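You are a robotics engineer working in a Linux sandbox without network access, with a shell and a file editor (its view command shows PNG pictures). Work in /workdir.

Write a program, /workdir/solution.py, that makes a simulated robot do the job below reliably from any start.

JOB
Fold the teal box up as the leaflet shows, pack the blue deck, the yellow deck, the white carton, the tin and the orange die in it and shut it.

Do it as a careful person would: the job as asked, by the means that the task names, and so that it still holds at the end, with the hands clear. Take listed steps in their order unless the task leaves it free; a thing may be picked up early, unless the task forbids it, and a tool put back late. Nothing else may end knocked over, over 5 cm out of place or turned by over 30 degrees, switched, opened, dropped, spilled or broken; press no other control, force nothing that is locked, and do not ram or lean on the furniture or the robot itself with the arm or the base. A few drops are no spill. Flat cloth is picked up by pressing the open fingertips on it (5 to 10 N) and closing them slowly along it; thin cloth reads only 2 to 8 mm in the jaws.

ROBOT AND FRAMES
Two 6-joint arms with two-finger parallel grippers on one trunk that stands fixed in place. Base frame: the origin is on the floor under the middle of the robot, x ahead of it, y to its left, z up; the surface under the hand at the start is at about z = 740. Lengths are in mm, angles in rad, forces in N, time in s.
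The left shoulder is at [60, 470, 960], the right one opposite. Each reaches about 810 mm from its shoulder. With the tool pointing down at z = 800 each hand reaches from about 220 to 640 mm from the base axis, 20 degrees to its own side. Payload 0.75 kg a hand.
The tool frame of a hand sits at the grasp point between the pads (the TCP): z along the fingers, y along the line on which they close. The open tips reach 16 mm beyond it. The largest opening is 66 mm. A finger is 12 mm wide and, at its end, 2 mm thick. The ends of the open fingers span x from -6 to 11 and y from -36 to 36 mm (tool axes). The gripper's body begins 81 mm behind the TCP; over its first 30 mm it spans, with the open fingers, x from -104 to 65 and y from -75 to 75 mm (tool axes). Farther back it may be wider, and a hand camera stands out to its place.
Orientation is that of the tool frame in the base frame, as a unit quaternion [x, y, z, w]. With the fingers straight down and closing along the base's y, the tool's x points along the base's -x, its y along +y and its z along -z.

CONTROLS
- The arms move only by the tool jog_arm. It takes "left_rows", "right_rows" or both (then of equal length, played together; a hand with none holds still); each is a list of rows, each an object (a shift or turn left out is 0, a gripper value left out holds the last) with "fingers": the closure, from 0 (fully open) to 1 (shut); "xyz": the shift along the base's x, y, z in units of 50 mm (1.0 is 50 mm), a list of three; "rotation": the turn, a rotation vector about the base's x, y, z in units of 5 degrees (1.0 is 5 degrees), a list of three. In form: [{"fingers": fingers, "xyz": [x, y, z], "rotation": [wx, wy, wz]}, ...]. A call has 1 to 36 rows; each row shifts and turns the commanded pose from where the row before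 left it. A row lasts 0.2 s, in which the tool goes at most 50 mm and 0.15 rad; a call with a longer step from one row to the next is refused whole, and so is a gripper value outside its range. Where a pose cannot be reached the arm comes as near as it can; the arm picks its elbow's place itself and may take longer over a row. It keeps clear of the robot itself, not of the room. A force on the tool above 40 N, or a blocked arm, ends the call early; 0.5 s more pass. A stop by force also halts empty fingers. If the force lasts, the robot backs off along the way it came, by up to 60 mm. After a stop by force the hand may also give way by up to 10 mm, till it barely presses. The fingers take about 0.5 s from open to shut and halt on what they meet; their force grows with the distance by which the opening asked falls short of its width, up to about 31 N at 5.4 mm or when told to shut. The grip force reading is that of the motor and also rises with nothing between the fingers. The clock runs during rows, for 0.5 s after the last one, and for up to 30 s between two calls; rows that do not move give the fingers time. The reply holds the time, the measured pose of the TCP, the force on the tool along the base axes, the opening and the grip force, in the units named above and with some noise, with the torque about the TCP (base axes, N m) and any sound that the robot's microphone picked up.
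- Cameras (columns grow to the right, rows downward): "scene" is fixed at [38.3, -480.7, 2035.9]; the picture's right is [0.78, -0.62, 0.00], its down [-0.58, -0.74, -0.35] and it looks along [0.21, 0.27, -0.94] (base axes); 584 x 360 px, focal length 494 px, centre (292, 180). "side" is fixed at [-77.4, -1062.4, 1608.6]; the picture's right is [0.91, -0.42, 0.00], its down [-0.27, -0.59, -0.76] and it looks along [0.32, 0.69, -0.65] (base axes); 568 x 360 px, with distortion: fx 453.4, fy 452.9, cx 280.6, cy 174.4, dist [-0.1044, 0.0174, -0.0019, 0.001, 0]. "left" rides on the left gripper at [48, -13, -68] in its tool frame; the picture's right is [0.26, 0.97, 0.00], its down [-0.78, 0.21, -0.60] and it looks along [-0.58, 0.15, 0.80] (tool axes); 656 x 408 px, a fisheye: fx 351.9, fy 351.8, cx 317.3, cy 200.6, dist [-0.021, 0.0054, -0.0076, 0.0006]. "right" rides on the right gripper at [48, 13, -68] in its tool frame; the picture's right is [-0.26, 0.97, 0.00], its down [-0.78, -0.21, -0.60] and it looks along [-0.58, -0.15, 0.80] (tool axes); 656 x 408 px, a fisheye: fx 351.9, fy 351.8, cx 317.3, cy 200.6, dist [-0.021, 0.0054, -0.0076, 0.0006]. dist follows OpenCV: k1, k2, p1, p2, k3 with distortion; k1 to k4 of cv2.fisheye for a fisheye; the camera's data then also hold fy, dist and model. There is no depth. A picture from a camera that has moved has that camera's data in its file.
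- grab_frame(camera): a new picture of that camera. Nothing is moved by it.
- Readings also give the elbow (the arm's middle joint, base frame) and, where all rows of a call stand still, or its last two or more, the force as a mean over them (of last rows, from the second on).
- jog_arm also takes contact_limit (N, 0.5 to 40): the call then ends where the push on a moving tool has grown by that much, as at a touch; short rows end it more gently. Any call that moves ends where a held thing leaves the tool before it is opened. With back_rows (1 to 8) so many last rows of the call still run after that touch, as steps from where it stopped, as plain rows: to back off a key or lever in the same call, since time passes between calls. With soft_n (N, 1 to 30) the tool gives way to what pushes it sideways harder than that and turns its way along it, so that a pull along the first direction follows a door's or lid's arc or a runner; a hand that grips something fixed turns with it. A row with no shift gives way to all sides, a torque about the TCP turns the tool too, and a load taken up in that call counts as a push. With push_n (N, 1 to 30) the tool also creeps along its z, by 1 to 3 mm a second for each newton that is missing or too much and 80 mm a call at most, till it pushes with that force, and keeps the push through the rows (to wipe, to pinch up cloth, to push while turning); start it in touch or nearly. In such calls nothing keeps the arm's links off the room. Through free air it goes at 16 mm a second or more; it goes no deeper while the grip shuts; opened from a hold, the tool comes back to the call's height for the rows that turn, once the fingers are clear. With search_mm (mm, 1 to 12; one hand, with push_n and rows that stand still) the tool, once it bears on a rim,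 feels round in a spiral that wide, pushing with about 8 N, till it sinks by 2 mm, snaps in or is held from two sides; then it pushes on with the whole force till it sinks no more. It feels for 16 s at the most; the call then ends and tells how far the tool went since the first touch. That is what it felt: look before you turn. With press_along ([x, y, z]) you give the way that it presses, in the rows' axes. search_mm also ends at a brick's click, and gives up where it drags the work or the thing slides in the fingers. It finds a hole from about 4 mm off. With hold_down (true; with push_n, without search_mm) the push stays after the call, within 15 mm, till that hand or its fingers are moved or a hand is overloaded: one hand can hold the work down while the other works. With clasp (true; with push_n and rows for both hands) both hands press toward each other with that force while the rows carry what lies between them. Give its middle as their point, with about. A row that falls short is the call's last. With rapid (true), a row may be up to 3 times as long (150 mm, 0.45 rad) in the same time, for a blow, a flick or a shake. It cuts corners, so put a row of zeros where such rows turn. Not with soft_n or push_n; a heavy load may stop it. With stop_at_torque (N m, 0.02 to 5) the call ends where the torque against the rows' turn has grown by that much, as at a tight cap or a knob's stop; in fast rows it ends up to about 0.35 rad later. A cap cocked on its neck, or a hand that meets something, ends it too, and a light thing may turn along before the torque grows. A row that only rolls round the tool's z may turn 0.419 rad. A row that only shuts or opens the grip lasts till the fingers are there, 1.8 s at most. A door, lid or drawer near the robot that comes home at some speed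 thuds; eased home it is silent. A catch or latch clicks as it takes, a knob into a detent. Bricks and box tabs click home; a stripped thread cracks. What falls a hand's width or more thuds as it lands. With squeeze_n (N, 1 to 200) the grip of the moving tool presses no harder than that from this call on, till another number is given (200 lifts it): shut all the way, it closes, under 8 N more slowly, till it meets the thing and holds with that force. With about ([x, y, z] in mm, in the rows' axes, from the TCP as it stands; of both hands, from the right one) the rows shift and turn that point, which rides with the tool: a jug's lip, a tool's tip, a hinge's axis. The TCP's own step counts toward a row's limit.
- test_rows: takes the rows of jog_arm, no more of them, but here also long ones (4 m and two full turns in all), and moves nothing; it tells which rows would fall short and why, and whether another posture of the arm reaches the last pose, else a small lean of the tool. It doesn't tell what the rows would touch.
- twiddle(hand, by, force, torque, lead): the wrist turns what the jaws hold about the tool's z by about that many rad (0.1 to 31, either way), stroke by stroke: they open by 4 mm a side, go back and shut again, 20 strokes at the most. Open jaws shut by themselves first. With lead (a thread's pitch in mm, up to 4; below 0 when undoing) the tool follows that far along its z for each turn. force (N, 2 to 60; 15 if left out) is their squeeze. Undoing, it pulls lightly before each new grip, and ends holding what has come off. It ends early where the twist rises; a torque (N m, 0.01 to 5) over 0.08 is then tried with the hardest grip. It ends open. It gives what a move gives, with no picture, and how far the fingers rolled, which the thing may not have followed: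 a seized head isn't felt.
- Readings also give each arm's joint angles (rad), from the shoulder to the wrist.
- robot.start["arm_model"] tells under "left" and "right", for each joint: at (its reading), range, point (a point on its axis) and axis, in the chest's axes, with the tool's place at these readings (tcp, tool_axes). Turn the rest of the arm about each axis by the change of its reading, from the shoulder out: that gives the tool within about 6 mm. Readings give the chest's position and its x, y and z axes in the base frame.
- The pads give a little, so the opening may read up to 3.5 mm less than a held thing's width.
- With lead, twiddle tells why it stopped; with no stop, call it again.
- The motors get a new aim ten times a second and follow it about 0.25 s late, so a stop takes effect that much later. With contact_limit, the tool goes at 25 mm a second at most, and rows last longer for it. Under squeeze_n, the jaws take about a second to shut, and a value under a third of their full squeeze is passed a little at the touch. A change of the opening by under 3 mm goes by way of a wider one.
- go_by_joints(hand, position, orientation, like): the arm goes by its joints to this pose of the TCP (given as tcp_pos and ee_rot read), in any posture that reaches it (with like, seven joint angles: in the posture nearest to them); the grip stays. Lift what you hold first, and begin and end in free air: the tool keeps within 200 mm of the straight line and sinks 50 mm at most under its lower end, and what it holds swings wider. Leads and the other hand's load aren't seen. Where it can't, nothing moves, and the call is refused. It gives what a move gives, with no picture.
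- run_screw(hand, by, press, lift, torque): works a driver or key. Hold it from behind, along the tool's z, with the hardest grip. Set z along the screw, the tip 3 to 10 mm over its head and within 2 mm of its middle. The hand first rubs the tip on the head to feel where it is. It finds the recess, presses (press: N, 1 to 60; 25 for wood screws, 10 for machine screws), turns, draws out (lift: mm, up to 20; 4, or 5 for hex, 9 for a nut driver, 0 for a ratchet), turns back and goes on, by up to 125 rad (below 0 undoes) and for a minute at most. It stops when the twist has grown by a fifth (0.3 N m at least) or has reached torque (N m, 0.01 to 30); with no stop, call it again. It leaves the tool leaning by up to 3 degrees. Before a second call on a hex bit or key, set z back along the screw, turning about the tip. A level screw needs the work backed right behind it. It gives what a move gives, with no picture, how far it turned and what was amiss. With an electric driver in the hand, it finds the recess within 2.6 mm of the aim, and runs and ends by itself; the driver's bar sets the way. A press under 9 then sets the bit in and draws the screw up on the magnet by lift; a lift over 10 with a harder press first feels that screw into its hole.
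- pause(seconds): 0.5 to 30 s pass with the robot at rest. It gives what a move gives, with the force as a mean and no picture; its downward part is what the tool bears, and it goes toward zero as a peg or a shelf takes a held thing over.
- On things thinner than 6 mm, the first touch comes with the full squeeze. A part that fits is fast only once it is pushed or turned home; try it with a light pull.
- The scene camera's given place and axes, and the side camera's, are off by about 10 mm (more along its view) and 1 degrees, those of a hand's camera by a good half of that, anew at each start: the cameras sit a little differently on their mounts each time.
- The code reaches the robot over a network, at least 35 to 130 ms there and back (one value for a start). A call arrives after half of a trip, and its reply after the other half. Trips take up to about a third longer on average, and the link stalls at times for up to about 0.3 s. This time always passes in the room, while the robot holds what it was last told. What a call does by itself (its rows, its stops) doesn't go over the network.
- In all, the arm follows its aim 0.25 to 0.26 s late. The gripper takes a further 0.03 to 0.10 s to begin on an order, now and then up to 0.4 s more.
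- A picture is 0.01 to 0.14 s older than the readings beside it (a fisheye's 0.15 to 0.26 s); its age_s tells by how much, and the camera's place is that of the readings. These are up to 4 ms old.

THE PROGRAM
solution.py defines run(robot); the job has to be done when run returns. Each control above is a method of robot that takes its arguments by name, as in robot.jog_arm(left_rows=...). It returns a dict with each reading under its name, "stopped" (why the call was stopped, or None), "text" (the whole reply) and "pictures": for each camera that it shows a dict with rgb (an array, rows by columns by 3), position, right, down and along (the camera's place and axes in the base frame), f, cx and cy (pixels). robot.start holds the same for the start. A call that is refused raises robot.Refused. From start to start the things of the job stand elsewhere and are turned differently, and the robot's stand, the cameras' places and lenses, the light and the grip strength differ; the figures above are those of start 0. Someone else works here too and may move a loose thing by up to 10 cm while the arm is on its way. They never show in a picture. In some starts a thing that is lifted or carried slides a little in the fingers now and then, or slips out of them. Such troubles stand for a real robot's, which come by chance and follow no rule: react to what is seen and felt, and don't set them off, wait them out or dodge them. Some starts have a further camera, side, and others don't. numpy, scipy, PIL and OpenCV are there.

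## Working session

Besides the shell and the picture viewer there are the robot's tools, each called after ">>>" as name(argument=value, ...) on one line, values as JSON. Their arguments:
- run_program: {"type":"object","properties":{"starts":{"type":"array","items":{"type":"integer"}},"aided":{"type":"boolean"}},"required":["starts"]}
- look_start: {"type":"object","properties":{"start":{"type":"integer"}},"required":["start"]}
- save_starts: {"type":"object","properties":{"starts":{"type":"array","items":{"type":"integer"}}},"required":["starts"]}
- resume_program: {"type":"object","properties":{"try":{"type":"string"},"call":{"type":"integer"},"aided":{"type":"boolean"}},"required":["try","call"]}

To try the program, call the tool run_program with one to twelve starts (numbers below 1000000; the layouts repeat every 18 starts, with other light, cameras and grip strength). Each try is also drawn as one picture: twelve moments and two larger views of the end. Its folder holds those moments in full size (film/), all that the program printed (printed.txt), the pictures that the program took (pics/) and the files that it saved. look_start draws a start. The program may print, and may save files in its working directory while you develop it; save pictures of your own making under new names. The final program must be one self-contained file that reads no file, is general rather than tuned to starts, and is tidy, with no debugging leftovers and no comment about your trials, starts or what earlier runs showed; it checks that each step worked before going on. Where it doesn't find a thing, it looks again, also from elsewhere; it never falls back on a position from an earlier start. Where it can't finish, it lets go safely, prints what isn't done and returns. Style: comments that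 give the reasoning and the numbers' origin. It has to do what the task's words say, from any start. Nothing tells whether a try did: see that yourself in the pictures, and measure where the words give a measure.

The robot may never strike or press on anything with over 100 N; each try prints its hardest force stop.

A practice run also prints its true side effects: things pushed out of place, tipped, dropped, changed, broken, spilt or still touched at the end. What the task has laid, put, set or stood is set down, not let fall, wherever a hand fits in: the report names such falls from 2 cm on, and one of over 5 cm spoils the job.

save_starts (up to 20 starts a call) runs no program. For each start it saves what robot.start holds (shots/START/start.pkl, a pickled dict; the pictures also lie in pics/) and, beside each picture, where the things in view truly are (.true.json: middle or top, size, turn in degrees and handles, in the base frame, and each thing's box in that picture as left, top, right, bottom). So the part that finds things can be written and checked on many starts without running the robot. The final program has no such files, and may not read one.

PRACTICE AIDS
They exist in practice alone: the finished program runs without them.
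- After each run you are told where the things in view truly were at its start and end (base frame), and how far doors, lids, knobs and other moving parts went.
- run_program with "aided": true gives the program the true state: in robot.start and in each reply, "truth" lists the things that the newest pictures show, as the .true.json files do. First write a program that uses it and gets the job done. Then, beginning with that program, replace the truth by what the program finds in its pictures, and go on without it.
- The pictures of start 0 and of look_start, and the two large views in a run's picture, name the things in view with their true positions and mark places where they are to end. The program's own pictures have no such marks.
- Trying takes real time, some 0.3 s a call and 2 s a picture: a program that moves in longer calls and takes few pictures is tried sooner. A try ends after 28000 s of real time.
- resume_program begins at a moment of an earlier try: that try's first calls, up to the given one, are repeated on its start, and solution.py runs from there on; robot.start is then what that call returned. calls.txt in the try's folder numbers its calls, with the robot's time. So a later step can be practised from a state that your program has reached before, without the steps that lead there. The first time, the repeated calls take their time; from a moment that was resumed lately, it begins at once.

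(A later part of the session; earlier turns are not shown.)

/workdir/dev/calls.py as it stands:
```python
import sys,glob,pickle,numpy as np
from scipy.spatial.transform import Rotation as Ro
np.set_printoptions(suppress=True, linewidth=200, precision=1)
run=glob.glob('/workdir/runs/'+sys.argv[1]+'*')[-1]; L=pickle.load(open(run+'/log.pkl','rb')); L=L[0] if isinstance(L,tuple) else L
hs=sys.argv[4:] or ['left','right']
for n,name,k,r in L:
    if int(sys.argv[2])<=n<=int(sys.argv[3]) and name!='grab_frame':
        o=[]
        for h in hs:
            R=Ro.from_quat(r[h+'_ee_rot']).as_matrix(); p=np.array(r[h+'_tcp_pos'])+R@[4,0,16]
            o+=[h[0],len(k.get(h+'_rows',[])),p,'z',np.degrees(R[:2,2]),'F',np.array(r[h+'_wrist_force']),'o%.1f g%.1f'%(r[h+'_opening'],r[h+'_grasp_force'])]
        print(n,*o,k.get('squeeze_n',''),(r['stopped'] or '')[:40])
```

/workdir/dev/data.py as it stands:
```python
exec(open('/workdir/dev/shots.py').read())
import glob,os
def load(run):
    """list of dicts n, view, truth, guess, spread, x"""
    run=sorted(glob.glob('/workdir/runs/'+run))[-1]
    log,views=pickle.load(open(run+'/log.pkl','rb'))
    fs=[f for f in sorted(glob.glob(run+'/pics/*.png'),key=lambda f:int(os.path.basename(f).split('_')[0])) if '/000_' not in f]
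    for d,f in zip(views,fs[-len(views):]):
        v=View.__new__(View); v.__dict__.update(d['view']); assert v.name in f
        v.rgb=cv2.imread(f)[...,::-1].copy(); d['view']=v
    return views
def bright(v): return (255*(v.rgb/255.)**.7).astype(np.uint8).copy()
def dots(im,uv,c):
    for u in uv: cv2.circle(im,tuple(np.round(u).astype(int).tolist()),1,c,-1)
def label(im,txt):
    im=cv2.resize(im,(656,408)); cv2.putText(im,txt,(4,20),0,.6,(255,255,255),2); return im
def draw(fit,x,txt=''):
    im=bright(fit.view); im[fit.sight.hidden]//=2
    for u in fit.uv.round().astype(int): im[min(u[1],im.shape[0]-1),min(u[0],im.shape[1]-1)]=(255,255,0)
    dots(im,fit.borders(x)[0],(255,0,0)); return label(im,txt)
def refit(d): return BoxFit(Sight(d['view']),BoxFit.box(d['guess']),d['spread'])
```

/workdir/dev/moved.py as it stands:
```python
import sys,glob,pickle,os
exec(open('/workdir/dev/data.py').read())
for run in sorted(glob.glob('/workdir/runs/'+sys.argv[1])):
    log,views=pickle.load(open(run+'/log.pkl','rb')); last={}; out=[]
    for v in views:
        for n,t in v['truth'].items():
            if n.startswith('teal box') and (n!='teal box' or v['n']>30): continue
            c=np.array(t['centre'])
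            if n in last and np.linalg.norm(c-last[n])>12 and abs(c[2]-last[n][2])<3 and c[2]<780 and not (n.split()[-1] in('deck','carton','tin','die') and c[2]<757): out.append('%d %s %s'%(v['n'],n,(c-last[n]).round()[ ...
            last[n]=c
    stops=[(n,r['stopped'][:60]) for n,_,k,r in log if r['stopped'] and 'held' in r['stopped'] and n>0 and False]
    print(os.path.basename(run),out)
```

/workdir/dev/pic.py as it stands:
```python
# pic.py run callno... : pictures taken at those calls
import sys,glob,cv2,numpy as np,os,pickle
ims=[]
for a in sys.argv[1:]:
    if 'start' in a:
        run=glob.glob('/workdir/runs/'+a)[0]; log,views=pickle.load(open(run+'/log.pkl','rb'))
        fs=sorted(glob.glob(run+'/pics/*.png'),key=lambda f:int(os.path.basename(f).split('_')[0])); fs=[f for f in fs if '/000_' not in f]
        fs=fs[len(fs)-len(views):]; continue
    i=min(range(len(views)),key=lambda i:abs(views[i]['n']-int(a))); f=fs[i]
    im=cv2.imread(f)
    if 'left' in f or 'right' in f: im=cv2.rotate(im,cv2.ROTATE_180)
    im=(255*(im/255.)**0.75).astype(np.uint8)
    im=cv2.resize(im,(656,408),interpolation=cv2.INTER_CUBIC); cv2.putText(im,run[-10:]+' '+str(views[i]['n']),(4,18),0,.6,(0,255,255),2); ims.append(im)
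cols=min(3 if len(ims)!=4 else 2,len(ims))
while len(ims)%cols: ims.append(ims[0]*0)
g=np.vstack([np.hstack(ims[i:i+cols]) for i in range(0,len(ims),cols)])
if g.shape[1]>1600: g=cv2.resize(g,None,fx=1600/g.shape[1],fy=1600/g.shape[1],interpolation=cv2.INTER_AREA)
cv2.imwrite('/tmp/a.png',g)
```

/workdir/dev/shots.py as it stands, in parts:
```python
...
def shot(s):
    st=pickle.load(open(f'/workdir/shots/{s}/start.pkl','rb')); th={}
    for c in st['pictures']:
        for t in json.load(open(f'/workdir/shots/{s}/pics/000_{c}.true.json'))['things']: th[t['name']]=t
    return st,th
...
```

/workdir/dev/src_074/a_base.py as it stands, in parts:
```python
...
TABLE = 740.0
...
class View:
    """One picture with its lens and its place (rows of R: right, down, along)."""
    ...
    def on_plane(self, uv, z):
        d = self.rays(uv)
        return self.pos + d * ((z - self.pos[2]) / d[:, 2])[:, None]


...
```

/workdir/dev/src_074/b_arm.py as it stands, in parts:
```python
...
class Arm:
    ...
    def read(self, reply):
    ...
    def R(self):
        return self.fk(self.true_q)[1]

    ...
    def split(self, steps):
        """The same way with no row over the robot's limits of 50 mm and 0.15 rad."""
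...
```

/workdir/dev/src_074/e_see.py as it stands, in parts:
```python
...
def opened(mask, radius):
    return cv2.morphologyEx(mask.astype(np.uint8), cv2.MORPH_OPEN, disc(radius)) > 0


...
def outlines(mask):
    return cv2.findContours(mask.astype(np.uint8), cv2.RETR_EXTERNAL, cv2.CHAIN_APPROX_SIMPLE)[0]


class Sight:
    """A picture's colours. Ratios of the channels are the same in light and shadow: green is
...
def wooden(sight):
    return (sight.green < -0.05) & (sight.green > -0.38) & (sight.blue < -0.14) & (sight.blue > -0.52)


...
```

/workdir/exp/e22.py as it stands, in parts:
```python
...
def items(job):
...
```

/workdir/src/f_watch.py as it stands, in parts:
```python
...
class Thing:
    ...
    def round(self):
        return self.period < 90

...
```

```bash
cd /workdir; echo "## 401"; sed -n '/== side_walls/,/== ears/p' runs/075_start401/trace.txt | cut -c1-160; echo "## 960"; head -9 runs/075_start960/trace.txt | cut -c1-250 | tail -5;  grep -n '!!' runs/075_start960/trace.txt; sed -n 176,258p src/h_job.py; python3 dev/moved.py '075_start960'
```

```text
## 401
== side_walls 124 t=369
[130r 79,54,22 o2 F-2,-2,2 | 389,-225,2 fe+=135 ]
[133r -28,-15,248 o65 SEE 1.00/899 dz1 e2,-1,0 | 390,-222,2 fe+=79 ]
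[140r 82,-52,25 o2 F-1,-1,0 | 444,-190,-25 t2 be+=114 ]
[143r -22,-72,253 o66 BLIND 0.19/161 dz-0 e-57,-36,26 be++24 | 444,-188,-25 be+=59 ]
[146r -29,-136,223 o66 SEE 0.96/896 dz0 e0,2,1 | 444,-188,-25 ]
[154r 82,-53,24 o2 F-1,-4,1 | 451,-187,-26 t2 be+=139 ]
[157r -1,-92,249 o66 SEE 0.95/850 dz-0 e0,-1,0 | 449,-187,-27 be+=81 ]
[165r -78,-50,24 o2 F-1,-4,1 | 448,-187,-26 be-=138 ]
[168r -48,-92,255 o66 SEE 0.95/936 dz0 e0,0,1 | 448,-187,-28 be-=81 ]
[174r -79,57,20 o2 F1,4,0 | 446,-188,-30 s-=85 fe-=138 ]
[177r -46,-34,247 o66 SEE 0.97/1001 dz0 e0,-1,0 | 446,-188,-30 s-=81 fe-=81 ]
== ears 177 t=558
## 960
[36r -35,-70,253 o66 SEE 0.99/814 dz-0 e6,-4,0 | 367,-93,1 ]
[38r 113,-10,72 o66 SEE 1.00/594 dz-1 e5,-4,0 | 367,-93,1 ]
firm .16/2 .16/2 .12/2 [52r 121,-12,76 o66 SEE 1.00/469 dz-1 e6,-2,0 | 357,-93,0 s+=9 ]
.16/2 .16/2 .14/4 .10/11 b11/6 r39:-1/5 r45:-4/4 r46:-1/5 [69r 126,-7,77 o66 SEE 1.00/448 dz-1 e5,-2,0 | 341,-95,-1 s+=22 ]
meet-3 r52:1/5 r88:-4/0 [78r 116,-8,74 o66 SEE 1.00/486 dz-0 e5,-2,0 | 331,-98,-1 s+=72 ]
12:.15/6 .8/4 b12/8   !! 95 row 2 (right): force on tool passed its limit at 40 N (readings are fr
32:  !! 189 row 15 (left): held thing left tool
33:  !! 190 row 2 (left): held thing left tool
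34:  !! 191 row 2 (left): held thing left tool
37:  !! 198  heard: click, click
39:  !! 200 row 2 (left): force on tool passed its limit at 40 N (readings are fro
55:crease 10.2 51/57 27/29   !! 267 row 3 (right): held thing left tool
60:crease 6.8 57/57   !! 289 row 16 (right): held thing left tool
    def roll_ear(self, s, end, latched):
        rig, box, name = self.rig, self.box, f"{'front' if end > 0 else 'back'} ear{s}"
        most, r, low = (160, 38, 20) if latched else (140, 32, 17)

        def pose(side, angle, up=low, opening=0.0, step=5.0):
            wall = 89 if latched else np.interp(angle, (30, 90), (89, 82))
            return box.bent({name: angle, f"side{s}": wall}).holding(
                name, s * (SIDE_X + up), end * (EAR_Y + r), (-s, 0), side, opening, step)
        now = box.angle[name]
        angles = np.linspace(now, most, 7)
        side = first(self.right, ((k, [pose(k, a) for a in angles]) for k in (1, -1)))
        self.go("right", [pose(side, now, 70, 40), pose(side, now, low, 40, 12)], within=2)
        rig.move("right", [pose(side, now)], rest=3, squeeze_n=200)
        rig.move("right", [pose(side, a, step=5 if a < 115 else 0.8) for a in angles], rest=15)
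        self.note("right")
        free = 0.58 * most
        rig.move("right", [pose(side, 110), pose(side, free), *[pose(side, free, opening=30)] * 2, pose(side, free, 70, 30, 15)])
        self.expect({name: (max(now, 55), 20)})
        self.survey("right", (s * 30, end * 30, 20), (4, 2) if latched else (20, 8))

    def square(self, x):
        """Sets the loose box straight, by a side wall."""
        self.take_hold("right", [(s * SIDE_X, -10, camera, -camera * lean) for lean in (0, 15, 25, 35)
                                 for s in (1, -1) for camera in (-1, 1)], (x, self.blank_y(), 0))
        self.release()
        self.survey("right", moved=(12, 4))

    def ear(self, s, end, least, latched=False):
        name = f"{'front' if end > 0 else 'back'} ear{s}"
        for _ in range(4):
            if self.box.angle[name] < least:
                try:
                    self.roll_ear(s, end, latched)
                except OutOfReach:
                    if latched:
                        raise
                    self.square(395 - 12 * s)
        if self.box.angle[name] < least - 12:
            raise Failed("an ear would not stay folded")

    def ears(self):
        self.ear(1, 1, 62)
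        ears = [(1, -1), (-1, -1), (-1, 1)]
        while ears:
            # The loose box turns along with an ear, so the next one is to turn it back.
            ears.sort(key=lambda ear: ear[0] * ear[1] * self.box.yaw)
            self.ear(*ears.pop(0), 62)

    def take_hold(self, hand, spots, place, later=lambda grip: []):
        """Pinches a wall at the first of these spots from which the later poses are in reach too,
        and carries the box to a place."""
        for _ in range(3):
            if not self.grip:
                grips = (Grip(self.rig, hand, self.box, *spot) for spot in spots)
                self.grip = first(self.rig.arms[hand], ((g, [g.pose(60), g.pose(), g.pose(box=Box(*place)), *later(g)]) for g in grips))
                self.grip.take()
            if self.grip.holds:
                self.grip.carry(*place)
                self.box = self.box.moved(*place)
            if self.grip.holds:
                return self.grip
            self.release()
            self.survey(hand)
        raise Failed("the box can't be held")

    def hold_side(self, *places):
        """The right hand takes the near side wall and carries the box to the first of these places."""
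        return self.take_hold("right", [(-SIDE_X, -30, 1, lean) for lean in (-34, -38, -30, -15)], places[0],
                              lambda grip: [grip.cut(Box(*place)).holding(78, 13) for place in places])

    def hold_front(self, *place):
        """The left hand takes the front wall and carries the box to a place."""
        self.stand_off("right")
        tips = 33 if any(thing.packed for thing in self.things) else 14
        return self.take_hold("left", [(-45, 78, -1, lean, tips) for lean in (10, 18, 25)], place)

    def front_place(self):
        return 388, min(self.board_edge - 122, -100), 0

    def front_cut(self, x=-55, lean=0):
        return Section(self.box, x, END_Y, (0, 1), (-1, 0), lean)

    def raise_front(self):
075_start960 ['335 red t-shirt [17. 53.]', '353 white wash tub [18. 61.]', '362 blue deck [ -7. -35.]']
```

View /workdir/runs/075_start960/film.png

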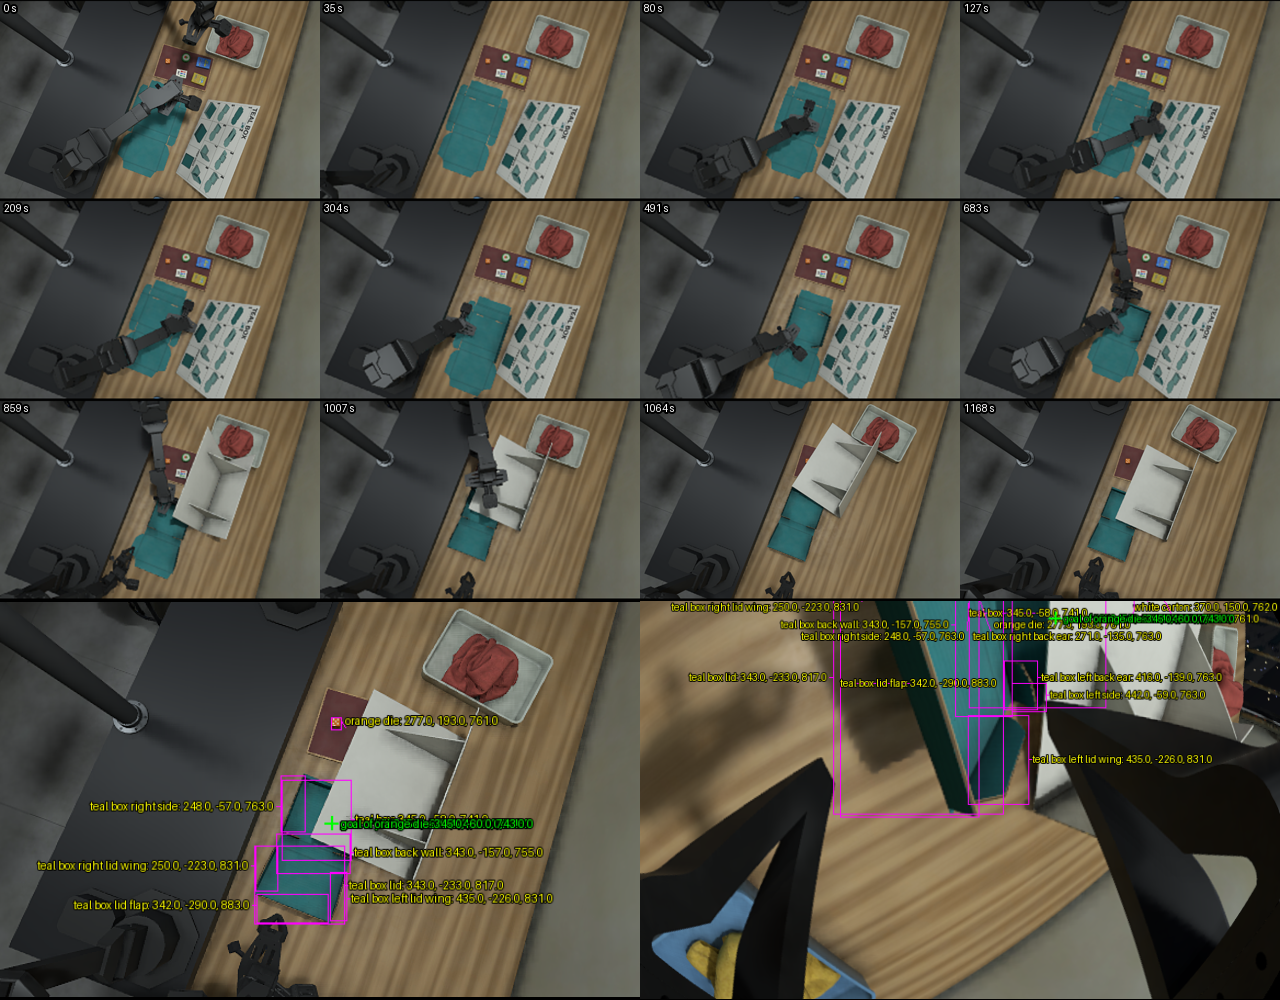

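```bash
cd /workdir; sed -n 37,56p runs/075_start960/trace.txt | cut -c1-140; python3 - <<'EOF'
import json,glob
for s in range(18):
    seen={}
    for f in glob.glob(f'/workdir/shots/{s}/pics/*.true.json'):
        d=json.load(open(f)); d=d if isinstance(d,list) else d.get('things',d)
        for t in d: seen[t['name']]=t
    print(s,[(n,[round(x) for x in t.get('centre',t.get('top',[]))],[round(x) for x in t.get('size',[])],round(t.get('yaw',0))) for n,t in seen.items() if 'leaf' in n or 'stand' in n or 'sheet' in n or 'tub' in n or n=='teal box'])
    if s>0: break
print(sorted(seen))
EOF
```

```text
  !! 198  heard: click, click
[199l -51,82,9 o8 F-6,11,26 | 387,-103,-2 T=80 I=101 ]
  !! 200 row 2 (left): force on tool passed its limit at 40 N (readings are fro
[203l -51,80,96 o66 SEE 0.92/1257 dz-1 e0,-3,0 be-+13 | 387,-103,-2 ]
[208l -30,81,44 o0 F-2,6,27 | 387,-103,-2 ]
[212r -38,-91,254 o66 SEE 0.88/1043 dz-1 e6,-2,0 be-+13 | 387,-104,-2 s+=89 ]
== front_wall 212 t=653
[219r -81,-43,21 o2 F6,7,-7 | 387,-106,-1 be-=155 ]
[222r -60,-94,252 o66 SEE 0.98/1241 dz-1 e7,0,-1 | 386,-107,-2 be-=92 ]
[228r 76,-47,18 o4 F-11,-9,2 | 387,-106,-2 be+=147 ]
[231r -6,-91,247 o66 SEE 0.84/790 dz-1 e7,-1,-1 | 386,-107,-2 ]
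== back_ears 232 t=727
[239r -30,-304,111 o66 SEE 0.94/878 dz-2 e2,-2,0 | 397,-99,0 ]
[247r -33,-10,185 o66 F-3,-3,0 | 394,-93,-1 L=16 ]
[251r -50,-198,301 o66 SEE 0.87/1021 dz-1 e6,0,0 B-5 | 396,-102,0 B=40 ]
== raise_lid 251 t=782
[258r 79,-114,154 o2 F4,2,0 | 398,-102,1 L=8 w+=128 ]
[262r -11,-199,301 o66 SEE 0.87/661 dz-2 e7,-2,0 | 396,-99,-1 ]
crease 10.2 51/57 27/29   !! 267 row 3 (right): held thing left tool
[269r 64,-189,101 o12 F1,-1,1 | 394,-99,-1 L=3 w+=160 ]
0 [('teal box', [360, -231, 741], [193, 163, 3], -180)]
1 [('teal box', [392, -216, 741], [193, 163, 3], 156)]
['blue deck', 'orange die', 'red parts board', 'teal box', 'teal box back wall', 'teal box front wall', 'teal box inner wall', 'teal box inside', 'teal box right back ear', 'teal box right front ear', 'teal box right lid wing', 'teal box right side', 'teal box wall top', 'tin', 'white carton', 'yellow deck']
```

```bash
cd /workdir; python3 dev/pic.py 075_start960 222 231 239 247 251 262; python3 -c "
import cv2; im=cv2.imread('/tmp/a.png'); cv2.imwrite('/tmp/a.png',cv2.resize(im,None,fx=.75,fy=.75,interpolation=cv2.INTER_AREA))"; ls runs/075_start960/film/
```

```text
00_0s.png
01_35s.png
02_80s.png
03_127s.png
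04_209s.png
05_304s.png
06_491s.png
07_683s.png
08_859s.png
09_1007s.png
10_1064s.png
11_1168s.png
```

View /tmp/a.png

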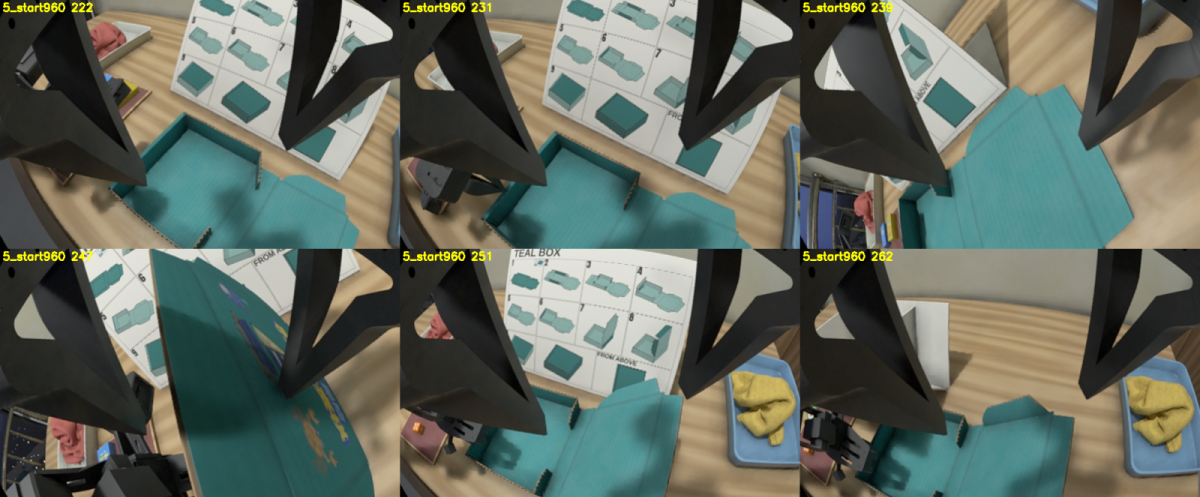

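```bash
cd /workdir; python3 dev/calls.py 075_start960 252 261 | sed 's/.* r /r /' | cut -c1-120; cat dev/shots.py; sed -n '/^class View/,$p' src/a_base.py | head -60; sed -n '/^def wooden/,/^def search_thing/p' src/e_see.py
```

```text
r 23 [ 510.9 -303.3  842.3] z [-20.2  38.9] F [ 5.2 -0.5 -0.6] o55.9 g0.0  
r 3 [ 510.  -300.7  841.9] z [-20.2  39.2] F [ 1.5 -0.4  1.2] o55.9 g0.1  
r 4 [ 510.8 -299.9  842.2] z [-20.7  39.3] F [-6.2 -0.7  0.5] o1.6 g32.9 200 
r 36 [ 489.8 -162.5  896.3] z [  1.  -22.7] F [-3.2 -3.9  2.1] o1.7 g33.0  
r 6 [ 489.8 -162.4  896.3] z [  1.  -22.7] F [-0.4 -1.2  2.3] o1.7 g33.2  
r 34 [ 476.9 -216.7  893. ] z [12.9 -0.9] F [ 3.8  1.7 -0.1] o1.6 g32.9  
r 20 [ 503.8 -267.5  935.3] z [-8.3 12.1] F [-0.2 -0.3 -2.1] o29.8 g0.0  
r 0 [ 504.3 -267.7  937. ] z [-8.1 12.1] F [ 1.8  0.6 -1.5] o29.8 g0.0  
r 12 [ 386.  -299.9 1039.6] z [1.6 1. ] F [3.2 1.3 0.9] o65.9 g0.0  
import sys,pickle,runpy,json,numpy as np,cv2
_G=runpy.run_path('/workdir/solution.py'); globals().update(_G['run'].__globals__)
def shot(s):
    st=pickle.load(open(f'/workdir/shots/{s}/start.pkl','rb')); th={}
    for c in st['pictures']:
        for t in json.load(open(f'/workdir/shots/{s}/pics/000_{c}.true.json'))['things']: th[t['name']]=t
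    return st,th
def sheet(ims,cols,w=1900):
    ims=list(ims)
    while len(ims)%cols: ims.append(ims[0]*0)
    g=np.vstack([np.hstack(ims[i:i+cols]) for i in range(0,len(ims),cols)])
    if g.shape[1]>w: g=cv2.resize(g,None,fx=w/g.shape[1],fy=w/g.shape[1],interpolation=cv2.INTER_AREA)
    cv2.imwrite('/tmp/a.png',g[...,::-1])
class View:
    """One picture with its lens and its place (rows of R: right, down, along)."""

    def __init__(self, name, pic):
        self.name = name
        self.rgb = pic["rgb"]
        self.pos = np.array(pic["position"], float)
        self.R = Rotation.from_matrix([pic["right"], pic["down"], pic["along"]]).as_matrix()
        self.f = vec(pic["f"], pic.get("fy", pic["f"]))
        self.c = vec(pic["cx"], pic["cy"])
        self.dist = np.array(pic.get("dist", np.zeros(5)), float)
        self.fisheye = pic.get("model") == "fisheye"
        self.opening = self.tips = self.tool = None     # of the hand that carries the camera
        self.balls = []                                 # round the arms that may be in the way

    def pixels(self, c):
        """Pixels of points given in the camera's own axes."""
        k = self.dist
        if self.fisheye:
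            r = np.hypot(c[:, 0], c[:, 1]) + 1e-9
            t = np.minimum(np.arctan2(r, c[:, 2]), 1.5)
            t2 = t * t
            m = c[:, :2] * (t * (1 + t2 * (k[0] + t2 * (k[1] + t2 * (k[2] + t2 * k[3])))) / r)[:, None]
        else:
            x, y = (c[:, :2] / np.maximum(c[:, 2:], 1.0)).T
            r2 = np.minimum(x * x + y * y, 1.5)
            s = 1 + r2 * (k[0] + r2 * (k[1] + r2 * k[4]))
            m = np.column_stack([x * s + 2 * k[2] * x * y + k[3] * (r2 + 2 * x * x),
                                 y * s + 2 * k[3] * x * y + k[2] * (r2 + 2 * y * y)])
        return m * self.f + self.c

    def project(self, points, shift=None):
        """Pixels of world points; shift = (rotation vector, offset) moves the camera."""
        d = np.atleast_2d(points) - self.pos
        if shift is not None:
            d = (d - shift[3:]) @ exp_rot(shift[:3])
        return self.pixels(d @ self.R.T)

    def move(self, shift):
        self.R = self.R @ exp_rot(shift[:3]).T
        self.pos = self.pos + shift[3:]

    def rays(self, uv):
        K = np.array([[self.f[0], 0, self.c[0]], [0, self.f[1], self.c[1]], [0, 0, 1]])
        undo = cv2.fisheye.undistortPoints if self.fisheye else cv2.undistortPoints
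        m = undo(np.asarray(uv, float).reshape(-1, 1, 2), K, self.dist)[:, 0]
        return np.column_stack([m, np.ones(len(m))]) @ self.R

    def on_plane(self, uv, z):
        d = self.rays(uv)
        return self.pos + d * ((z - self.pos[2]) / d[:, 2])[:, None]


def sample(image, uv):
    return map_coordinates(image, [uv[..., 1], uv[..., 0]], order=1, cval=np.nan)


def peak(score, steps):
    """Place (between the steps) and height of the highest score in each row."""
    rows = np.arange(len(score))
def wooden(sight):
    return (sight.green < -0.05) & (sight.green > -0.38) & (sight.blue < -0.14) & (sight.blue > -0.52)


def find_board(sight):
    """The corners of the board: the largest maroon patch, and its bare rim of 4 mm."""
    plan = Plan(sight, *WORKSPACE, 2, TABLE + BOARD)
    patches = outlines(opened(plan.of(maroon(sight)), 3))
    if not patches:
        raise Failed("the board can't be seen")
    centre, size, yaw = cv2.minAreaRect(max(patches, key=cv2.contourArea))
    return (plan.low + plan.cell * cv2.boxPoints((centre, np.add(size, 4), yaw))[:, ::-1]).astype(np.float32)


def table_edge(sight):
    """The x at which, seen from the robot, the grey floor gives way to the wood."""
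    plan = Plan(sight, (150, -480), (360, 300), 4)
    wood = plan.of((sight.blue < -0.14) | sight.teal | maroon(sight)).sum(1) / (plan.known.sum(1) + 1)
    return 150 + 4 * np.argmin(np.cumsum(wood - 0.5))


def search_thing(sight, thing, foot, reach, table_edge):
```

View /workdir/runs/075_start960/film/01_35s.png

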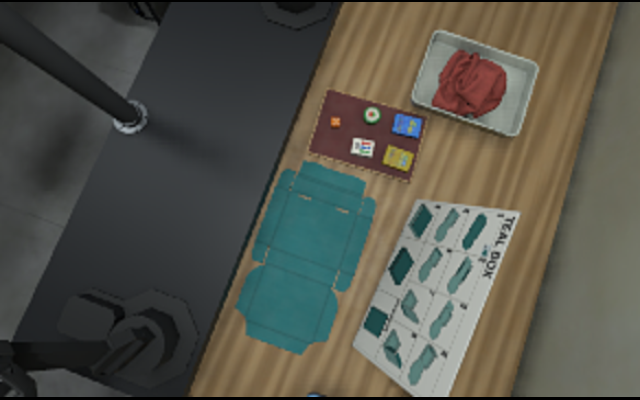

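```bash
cd /workdir; sed -n '/^class Plan/,/^def search_box/p' src/e_see.py | head -32; grep -n "WORKSPACE =" src/*.py; cat > /tmp/leaf.py <<'EOF'
exec(open('/workdir/dev/shots.py').read())
ims=[]
for s in range(18):
    st,th=shot(s); v=View('scene',st['pictures']['scene']); S=Sight(v)
    white=(np.abs(S.green)<0.12)&(np.abs(S.blue)<0.14)&(S.light>0.7*np.median(S.light[wooden(S)]))
    n,lab,stats,_=cv2.connectedComponentsWithStats(opened(white,0).astype(np.uint8))
    best=None
    for k in np.argsort(-stats[1:,4])[:4]+1:
        c=outlines(lab==k)[0]; h=cv2.convexHull(c); q=cv2.approxPolyDP(h,5,True)[:,0]
        p=v.on_plane(q,TABLE)[:,:2]
        if 450<p[:,0].min()<800 and p[:,1].min()<0 and best is None: best=p
    print(s,'box',np.round(th['teal box']['centre'][:2]),None if best is None else ' '.join('%d,%d'%tuple(x) for x in best))
EOF
python3 /tmp/leaf.py
```

```text
class Plan:
    """A picture drawn onto a level plane, in square cells."""

    def __init__(self, sight, low, high, cell, z=TABLE):
        self.sight, self.low, self.cell, self.z = sight, vec(*low), cell, z
        self.places = np.moveaxis(np.mgrid[low[0]:high[0]:cell, low[1]:high[1]:cell], 0, 2)
        points = np.insert(self.places.astype(float), 2, z, axis=2)
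        self.uv = sight.view.project(points.reshape(-1, 3)).reshape(self.places.shape)
        self.known = ~sight.at(sight.hidden, self.uv, True)

    def of(self, image):
        return (self.sight.at(image, self.uv) * self.known).astype(np.float32)

    def stencil(self, shapes, centre, size):
        """The cells that these convex shapes cover as the camera sees them."""
        eye, mask = self.sight.view.pos, np.zeros((2 * size + 1,) * 2, np.uint8)
        for corners in shapes:
            flat = eye + (corners - eye) * ((self.z - eye[2]) / np.minimum(corners[:, 2:] - eye[2], -20))
            cells = (flat[:, :2] - centre) / self.cell + size
            cv2.fillConvexPoly(mask, cv2.convexHull((16 * cells[:, ::-1]).astype(np.int32)), 1, shift=4)
        return mask

    def search(self, evidence, around, centre, radius, shapes, yaws, band, reach=np.inf):
        """The place and yaw at which shapes(yaw), drawn about the centre, cover the most evidence
        and have the least in a band round them. Also gives the share of the best that could be."""
        size, best = int((radius + band) / self.cell), (-np.inf,)
        afar = np.linalg.norm(self.places - centre, axis=2) > reach
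        for yaw in yaws:
            inside = self.stencil(shapes(yaw), centre, size).astype(np.float32)
            rim = np.float32(0.7) * (grown(inside, int(band / self.cell)) - inside)
            scores = (cv2.matchTemplate(np.pad(evidence, size), inside, cv2.TM_CCORR)
                      - cv2.matchTemplate(np.pad(around, size), rim, cv2.TM_CCORR) - 1e6 * afar)
src/e_see.py:305:WORKSPACE = (150, -720), (760, 560)
0 box [ 360. -231.] 944,202 1038,128 1025,-293 678,-330 684,91
1 box [ 392. -216.] 917,42 1096,-215 971,-501 614,-387 698,24
2 box [ 419. -180.] 906,-611 577,-446 698,-44 889,-60 961,-429
3 box [ 432. -218.] 914,212 956,178 968,-285 650,-326 639,84
4 box [440. -49.] 906,-316 695,-209 831,190 1058,168
5 box [ 368. -314.] 835,-564 643,-462 668,-34 730,-28
6 box [ 324. -101.] 827,118 924,-3 892,-341 774,-408 533,-343 572,78
7 box [ 459. -159.] 886,-418 646,-373 610,43 795,85
8 box [ 404. -155.] 1106,-772 660,-277 706,128 1068,490 1553,-713
9 box [ 399. -183.] 950,85 1041,-431 696,-444 620,-27
10 box [ 450. -134.] 991,218 1032,-294 705,-277 675,139
11 box [ 341. -189.] 932,113 970,-400 652,-386 623,27
12 box [396. -99.] 887,-348 644,-317 665,100 881,159 1185,-100
13 box [ 342. -179.] 1121,-492 1032,-499 656,-371 637,44 868,101
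14 box [361. -93.] 1016,-212 661,-173 641,253 804,306 1010,19
15 box [ 357. -189.] 757,-324 560,-215 686,187 802,186
16 box [ 492. -250.] 1025,-506 719,-354 746,61 1082,0
17 box [ 326. -163.] 885,-317 540,-288 573,122 869,206
```

```bash
cd /workdir; cat > dev/leaf.py <<'EOF'
# clearance of the hands from the leaflet's stand, per step
import sys,glob,pickle,re,numpy as np
from scipy.spatial.transform import Rotation as Ro
FOOT={0:(678,-330,684,91),1:(614,-387,698,24),2:(577,-446,698,-44),3:(650,-326,639,84),4:(695,-209,831,190),5:(643,-462,668,-34),6:(533,-343,572,78),7:(646,-373,610,43),8:(660,-277,706,128),9:(696,-444,620,-27),10:(705,-277,675,139),11:(652,-386,623,27),12:(644,-317,665,100),13:(656,-371,637,44),14:(661,-173,641,253),15:(560,-215,686,187),16:(719,-354,746,61),17:(540,-288,573,122)}
H=np.array([(x,y*s,z) for x,y in ((-104,20),(-40,75),(10,75),(65,25)) for s in (1,-1) for z in (-81,-111)]+[(0,36,16),(0,-36,16),(70,30,-62),(70,-30,-62)]+[(45*np.cos(a),45*np.sin(a),-200) for a in np.arange(0,6.2,.78)],float)
def clear(lay,p,R):
    a,b=np.reshape(FOOT[lay],(2,2)); u=np.r_[b-a,0]/np.linalg.norm(b-a); n=np.array([u[1],-u[0],0]); up=np.array([0,0,.94])+.34*n; N=np.cross(u,up)
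    d=p+H@R.T-np.r_[a,740]; s,t,w=d@u,d@up,-(d@N)
    out=np.hypot(np.maximum(0,np.maximum(-s,s-420)),np.maximum(0,t-285))
    return np.where(out>0,np.hypot(out,np.maximum(w,0)),w).min()
if __name__=='__main__':
  for run in sorted(sum((glob.glob('/workdir/runs/'+a) for a in sys.argv[1:]),[]),key=lambda r:int(r.split('start')[1])%18):
    lay=int(run.split('start')[1])%18
    log,_=pickle.load(open(run+'/log.pkl','rb')); marks=[(int(n),s) for s,n in re.findall(r'== (\w+) (\d+)',open(run+'/trace.txt').read())]+[(1e9,'end')]
    best={}; last=None
    for n,name,k,r in log:
        if name=='jog_arm' and last:
            for h in ('left','right'):
                rows=k.get(h+'_rows')
                if not rows: continue
                p=np.array(last[h+'_tcp_pos'],float); R=Ro.from_quat(last[h+'_ee_rot']).as_matrix(); step=next(s for m,s in marks if n<=m)
                for w in rows:
                    p=p+50*np.array(w['xyz']); R=Ro.from_rotvec(np.radians(5*np.array(w['rotation']))).as_matrix()@R
                    c=clear(lay,p,R)
                    if c<best.get(step,(1e9,))[0]: best[step]=(c,n,h[0])
        if 'left_tcp_pos' in r: last=r
    print(lay,run.split('/')[-1],' '.join('%s:%d(%d%s)'%(s,*v) for s,v in best.items() if v[0]<45))
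EOF
python3 dev/leaf.py '07[345]_*' | grep ":"
```

```text
1 073_start19 wings:33(268r)
1 074_start721 wings:34(268r)
1 075_start919 wings:-4(257r)
2 075_start218 wings:-19(239r)
2 074_start218 wings:-16(241r)
3 075_start939 side_walls:44(35r)
5 073_start131 wings:21(230r)
5 074_start401 wings:22(273r)
5 074_start23 wings:28(261r)
5 075_start23 wings:31(273r)
5 075_start131 wings:41(279r)
6 073_start24 side_walls:4(60r) ears:-3(145r) back_ears:21(224r) wings:-21(255r)
6 075_start960 side_walls:12(47r) ears:-6(138r) back_ears:24(225r) wings:-66(253r)
6 074_start816 side_walls:8(106r) ears:-7(171r) back_ears:22(255r) wings:-25(284r)
7 073_start205 wings:43(251r)
7 075_start979 wings:44(279r)
15 073_start33 side_walls:36(64r) ears:16(117r) back_ears:40(201r) wings:33(230r)
17 073_start71 side_walls:3(45r) ears:1(129r) back_ears:18(214r) wings:-30(248r) pack:38(328l)
```

```bash
cd /workdir; python3 - <<'EOF'
import cv2,glob,numpy as np
ims=[]
for r in ('073_start24','074_start816','073_start71','075_start218','075_start919','075_start1022'):
    fs=sorted(glob.glob(f'runs/{r}/film/*.png')); a,b=(cv2.imread(f) for f in (fs[1],fs[-1]))
    g=lambda x:cv2.cvtColor(x,cv2.COLOR_BGR2GRAY)
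    im=np.dstack([g(a),g(a),g(b)])[100:400,260:620].copy(); cv2.putText(im,r,(4,16),0,.5,(0,255,255),1); ims.append(im)
cv2.imwrite('/tmp/a.png',np.vstack([np.hstack(ims[:3]),np.hstack(ims[3:])]))
EOF
grep -h "^\[\(13[0-9]\|14[0-9]\)r" runs/075_start960/trace.txt | cut -c1-110; python3 dev/calls.py 075_start960 136 141 | sed 's/.* r /r /' | cut -c1-90
```

```text
[131r 78,54,21 o2 F-1,2,0 | 383,-190,6 fe+=132 ]
[134r -16,-15,249 o66 SEE 1.00/853 dz1 e6,-3,0 | 384,-187,5 fe+=78 ]
[140r 80,-52,23 o2 F-3,-3,1 | 416,-159,-13 be+=122 ]
[143r -20,-115,250 o66 SEE 0.98/914 dz-0 e4,-3,0 | 416,-159,-13 be+=64 ]
r 4 [ 490.6 -291.1  755.7] z [-1.9 -1. ] F [ 1.6  1.5 -1. ] o1.8 g33.0 200 
r 36 [ 461.4 -251.2  762.6] z [-8.4 -0.8] F [-3.1 -2.3  1.6] o1.8 g32.9  
r 36 [ 467.9 -235.8  762.3] z [-8.3 -0.7] F [-3.9 -1.1  0.3] o1.8 g33.1  
r 16 [ 469.4 -234.5  762.2] z [-8.2 -0.8] F [-2.9 -2.8  0.7] o1.8 g33.1  
r 19 [ 468.7 -268.   813.7] z [-7.4 -1.4] F [ 0.  0. -2.] o29.8 g0.0  
```

View /tmp/a.png

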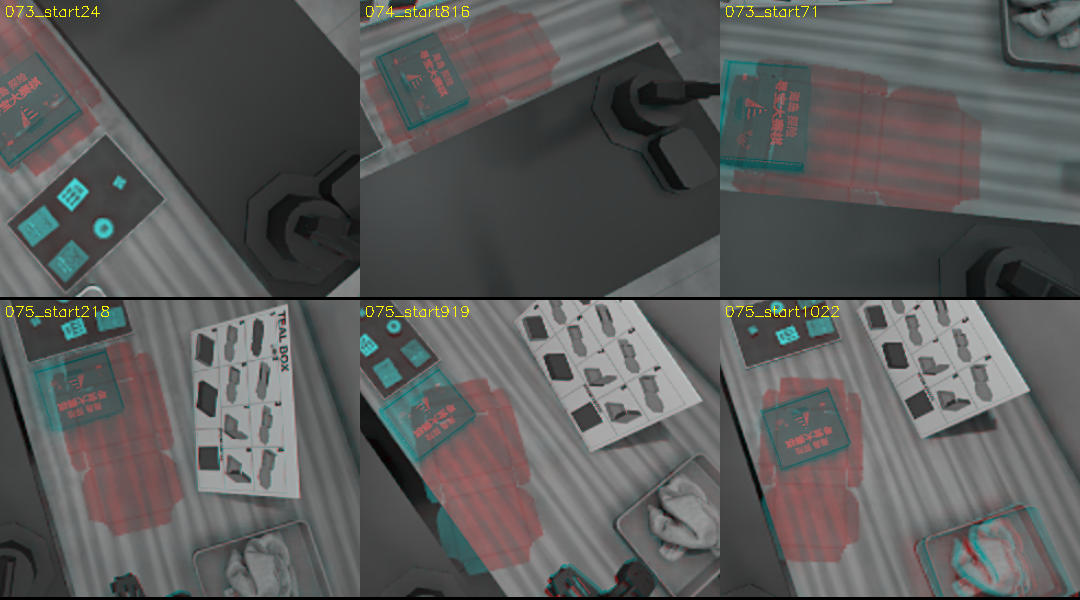

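```bash
cd /workdir; python3 - <<'EOF'
import cv2,glob,numpy as np
ims=[]
for r in ('073_start24','074_start816','073_start71'):
    fs=sorted(glob.glob(f'runs/{r}/film/*.png')); a,b=(cv2.imread(f) for f in (fs[1],fs[-1]))
    g=lambda x:cv2.cvtColor(x,cv2.COLOR_BGR2GRAY)
    im=cv2.resize(np.dstack([g(a),g(a),g(b)]),(400,250),interpolation=cv2.INTER_AREA); ims.append(im)
cv2.imwrite('/tmp/a.png',np.hstack(ims))
EOF
cat dev/moved.py | head -20; python3 - <<'EOF'
import pickle,glob,numpy as np
for run in sorted(glob.glob('/workdir/runs/07[345]_*')):
    log,views=pickle.load(open(run+'/log.pkl','rb')); last={}; out=[]
    for v in views:
        for n,t in v['truth'].items():
            if 'tub' in n:
                c=np.array(t['centre'][:2])
                if n in last and np.abs(c-last[n][1]).max()>2: out.append((n,last[n][0],v['n'],last[n][1].round().tolist(),(c-last[n][1]).round().tolist(),t['size']))
                last[n]=v['n'],c
    if out: print(run[-13:],out)
EOF
```

```text
import sys,glob,pickle,os
exec(open('/workdir/dev/data.py').read())
for run in sorted(glob.glob('/workdir/runs/'+sys.argv[1])):
    log,views=pickle.load(open(run+'/log.pkl','rb')); last={}; out=[]
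    for v in views:
        for n,t in v['truth'].items():
            if n.startswith('teal box') and (n!='teal box' or v['n']>30): continue
            c=np.array(t['centre'])
            if n in last and np.linalg.norm(c-last[n])>12 and abs(c[2]-last[n][2])<3 and c[2]<780 and not (n.split()[-1] in('deck','carton','tin','die') and c[2]<757): out.append('%d %s %s'%(v['n'],n,(c-last[n]).round()[:2]))
            last[n]=c
    stops=[(n,r['stopped'][:60]) for n,_,k,r in log if r['stopped'] and 'held' in r['stopped'] and n>0 and False]
    print(os.path.basename(run),out)
/075_start960 [('white wash tub', 25, 353, [598.0, 428.0], [18.0, 61.0], [222.0, 300.0, 45.0])]
```

View /tmp/a.png

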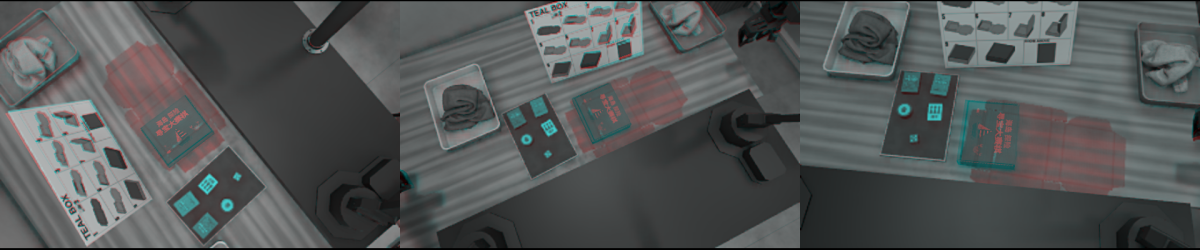

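```bash
cd /workdir; for d in runs/075_*; do echo -n "${d:14} "; sed -n '1,/== side_walls/p' $d/trace.txt | grep -o "| [0-9]*,[-0-9]*,[-0-9]*" | sed -n '1p;$p' | tr -d '|\n'; echo -n " ears:"; sed -n '/== side_walls/,/== ears/p' $d/trace.txt | grep SEE | sed 's/.*| //; s/s[+-]=[0-9]* //g; s/ \]//; s/=[0-9]*//g' | tr '\n' ';'; echo; done; sed -n 103,175p src/h_job.py
```

```text
1002  396,-99,-8 388,-168,2 ears:393,-181,6 fe+;425,-154,-12 be+;393,-114,10 be-;392,-118,9 fe-;
1022  361,-93,-22 382,-181,-1 ears:385,-193,3 fe+;423,-164,-18 be+;397,-133,-2 be-;397,-141,-5 fe-;
131  368,-314,2 383,-199,-1 ears:397,-218,7 fe+;427,-191,-11 be+;416,-173,-2 be-;411,-177,-6 fe-;
218  419,-180,-3 376,-212,0 ears:392,-231,10 fe+;415,-207,-5 be+;388,-183,11 be-;375,-215,-4 fe-;
23  371,-293,2 383,-212,0 ears:398,-234,11 fe+;426,-203,-8 be+;404,-176,6 be-;400,-186,1 fe-;
333  399,-182,18 379,-172,0 ears:408,-203,18 fe+;428,-177,2 be+;426,-190,-2 fe-;394,-164,16 be-;
401  387,-197,3 380,-215,-1 ears:390,-222,2 fe+;444,-188,-25;449,-187,-27 be+;448,-187,-28 be-;446,-188,-30 fe-;
900  360,-231,0 379,-214,0 ears:404,-241,17 fe+;434,-202,-7 be+;453,-193,-15 be+;436,-181,-8 be-;436,-185,-11 fe-;
919  392,-216,-24 382,-199,1 ears:401,-221,14 fe+;415,-204,3 be+;407,-223,-7 fe-;358,-180,22;339,-181,29 be-;
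939  432,-218,-17 384,-200,1 ears:396,-217,9 fe+;413,-201,-1 be+;391,-178,12 be-;389,-184,9 fe-;
960  324,-101,1 376,-173,0 ears:384,-187,5 fe+;416,-159,-13 be+;393,-132,1 be-;396,-139,-1 fe-;
979  459,-159,7 385,-166,1 ears:403,-191,12 fe+;438,-158,-8 be+;429,-151,-4 be-;430,-157,-7 fe-;
    def lay_out(self):
        for _ in range(3):
            if np.linalg.norm((self.box.at(SIDE_X, 0) - self.right.shoulder)[:2]) > 520:
                self.slide(368, min(self.box.y, self.blank_y() - 5))

    def lever_cut(self, s):
        def ways():
            for lean in (0, 12, 20):
                for y in (-10, -30, 15, -45, 40):
                    for camera in (-1, 1):
                        cut = Section(self.box, s * SIDE_X, y, (s, 0), (0, camera), -camera * lean)
                        yield cut, [cut.pose(54, 70, -4, OPEN, 1), cut.pose(54, -8, -4, OPEN, 1),
                                    cut.pose(-34, 0, 38, 30, -1), cut.pose(-34, 0, 38, 12, -1)]
        return first(self.right, ways())

    def lever(self, s, firm):
        name = f"side{s}"
        rest, lever = self.box.angle[name], Lever(self.rig, "right", self.lever_cut(s), WALL)
        try:
            if rest < 10 and firm:
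                dbg('firm')
                lever.wrench(29 + 3 * s)
            elif rest < 19:
                lever.prise(rest)
            else:
                lever.turn_over(rest)
        except Slipped:
            dbg('slipped')
        let_go(self.rig, "right", 70)
        self.expect({name: (rest + (5 if rest < 10 and firm else 20 if rest < 19 else 35), 20)})
        if not self.see("right", (12, 3)):
            self.survey("right")

    def roll_wall(self, s, place):
        rig, name = self.rig, f"side{s}"
        start = max(self.box.angle[name], 75)

        def arc(grip, angles, opening=0.0, box=None):
            return [grip.cut(box).holding(a, 17, opening, 1) for a in angles]
        grips = [Grip(rig, "right", self.box, s * SIDE_X, y, camera, -camera * lean)
                 for lean in (0, 15, 25) for y in (-10, -35) for camera in (-1, 1)]
        grip = first(self.right, ((g, [g.cut().holding(start, 75)] + arc(g, (start, 90)) + arc(g, (90, 143), box=Box(*place))) for g in grips))
        self.go("right", [grip.cut().holding(start, 70, 50, step=30), grip.cut().holding(start, 17, 50, 1, 12)], within=2.5)
        rig.move("right", arc(grip, [start]), rest=3, squeeze_n=200)
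        if grip.holds:
            grip.carry(*place)
            rig.move("right", arc(grip, (100, 115, 130, 143)), rest=22)
            rig.move("right", arc(grip, (125, 105, 88)))
        let_go(rig, "right", 70, 46)
        self.box = grip.box
        self.expect({name: (80, 20)})
        self.survey("right", moved=(12, 4))

    def side_wall(self, s, place):
        name = f"side{s}"
        self.approach("right", lambda: self.lever_cut(s).pose(WALL + 5, 70, -4, OPEN, 1, step=30))
        for k in range(14):
            if self.box.angle[name] < 50:
                if self.box.x < 335:
                    self.slide(368, self.box.y)
                    self.approach("right", lambda: self.lever_cut(s).pose(WALL + 5, 70, -4, OPEN, 1, step=30))
                self.lever(s, firm=k % 2 == (s < 0))
            else:
                self.roll_wall(s, place)
                if self.box.angle[name] > 70 and self.box.off(Box(*place)) < 40:
                    return
        raise Failed("a side wall would not stay up")

    def side_walls(self):
        self.lay_out()
        self.side_wall(1, (max(397, self.table_edge + 155), self.blank_y(), 0))
        self.side_wall(-1, (382, self.blank_y(), 0))
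```

```bash
cd /workdir; cat dev/mock.py | head -60; grep -h "^edge\| edge " runs/075_*/trace.txt | grep -o "edge [0-9]*" | tr '\n' ' '; ls -d runs/075_* | tr '\n' ' '
```

```text
# dry run: perfect arms, truth for vision.  mock.py START
import sys,os,pickle,runpy,numpy as np,io,contextlib,json
os.makedirs('/tmp/mock',exist_ok=True); os.chdir('/tmp/mock')
G=runpy.run_path('/workdir/solution.py'); G=G['run'].__globals__
s=int(sys.argv[1]); st=pickle.load(open(f'/workdir/shots/{s}/start.pkl','rb'))
th={}
for c in ['scene','side','left','right']:
    for t in json.load(open(f'/workdir/shots/{s}/pics/000_{c}.true.json'))['things']: th[t['name']]=t
class Rb:
    start=st
    class Refused(Exception): pass
    def __getattr__(s,n):
        def f(**k):
            for h in('left','right'):
                rows=k.get(h+'_rows',[]); assert len(rows)<=36
                for r in rows: assert np.linalg.norm(r['xyz'])<1 and np.linalg.norm(r['rotation'])*5<8.59,r
            return dict(stopped=None,text='',pictures={k['camera']:st['pictures'][k['camera']]} if 'camera' in k else {})
        return f
play=G['Rig'].play
def play2(self,plans,**o):
    r=play(self,plans,**o)
    for h in plans:
        a=self.arms[h]; a.q=a.order+a.droop(a.q)-a.slack-a.give(a.q,a.push); a.opening=a.opening_asked; a.grip=10
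    return r
G['Rig'].play=play2; G['MOCK']=True; G['calibrate_mount']=lambda *a,**k:None; G['save']=lambda *a:None; G['Sight']=lambda v:None
W=G['Watch']
SH=np.array(eval(os.environ.get('SH','0,0')),float)
def cal(j):
    t=th['teal box']; j.box=G['Box'](*t['centre'][:2],G['wrap'](t['yaw']-180))
    j.board_edge=[2,14,4,8,158,-105,97,53,53,58,58,51,99,51,152,42,8,58][s]; j.table_edge=[232,230,182,232,282,226,182,182,230,186,286,186,186,186,182,186,286,190][s]
    for t in j.things: u=th[t.name]; t.foot=np.r_[u['centre'][:2]+SH,749.]; t.yaw=u['yaw']
    j.board_edge+=SH[1]; j.table_edge+=SH[0]; j.box.x+=SH[0]; j.box.y+=SH[1]
    j.park('left'); j.park('right')
    c=th.get('red parts board',th['white carton'])['centre']; j.board=np.array([[c[0]+SH[0]+a,j.board_edge+b] for a in (-100,100) for b in (0,300)],float)
def mt(j):
    d=12-j.board_edge; j.board_edge+=d; j.board[:,1]+=d
    for t in j.things: t.foot[1]+=d
W.map_table=mt; W.map_board=lambda j:(j.park('left'),j.park('right'))
REAL={55:81,45:56,85:91}
def see(j,hand,*a,**k):
    for n,d in j.doubt.items():
        if d>=12 and 'side' not in n:
            a=j.box.angle[n]; j.box.angle[n]=72 if 'wing' in n and a==55 else 92 if 'back ear' in n and a>60 else REAL.get(a,a)
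        j.doubt[n]=min(d,3)
    return True
W.calibrate=cal; W.see=see; W.locate=lambda *a,**k:True
vp=W.viewpoints
def vp2(j,h,t,d):
    r=list(vp(j,h,t,d))
    if not r: print('noview',h,t.round(),end=' ')
    return r
W.viewpoints=vp2
G['run'](Rb()); print('mock ok')
edge 178 edge 178 edge 226 edge 226 edge 190 edge 238 edge 238 edge 186 edge 234 edge 238 edge 234 edge 230 edge 230 edge 166 edge 186 runs/075_start1002 runs/075_start1022 runs/075_start131 runs/075_start218 runs/075_start23 runs/075_start333 runs/075_start401 runs/075_start900 runs/075_start919 runs/075_start939 runs/075_start960 runs/075_start979 
```

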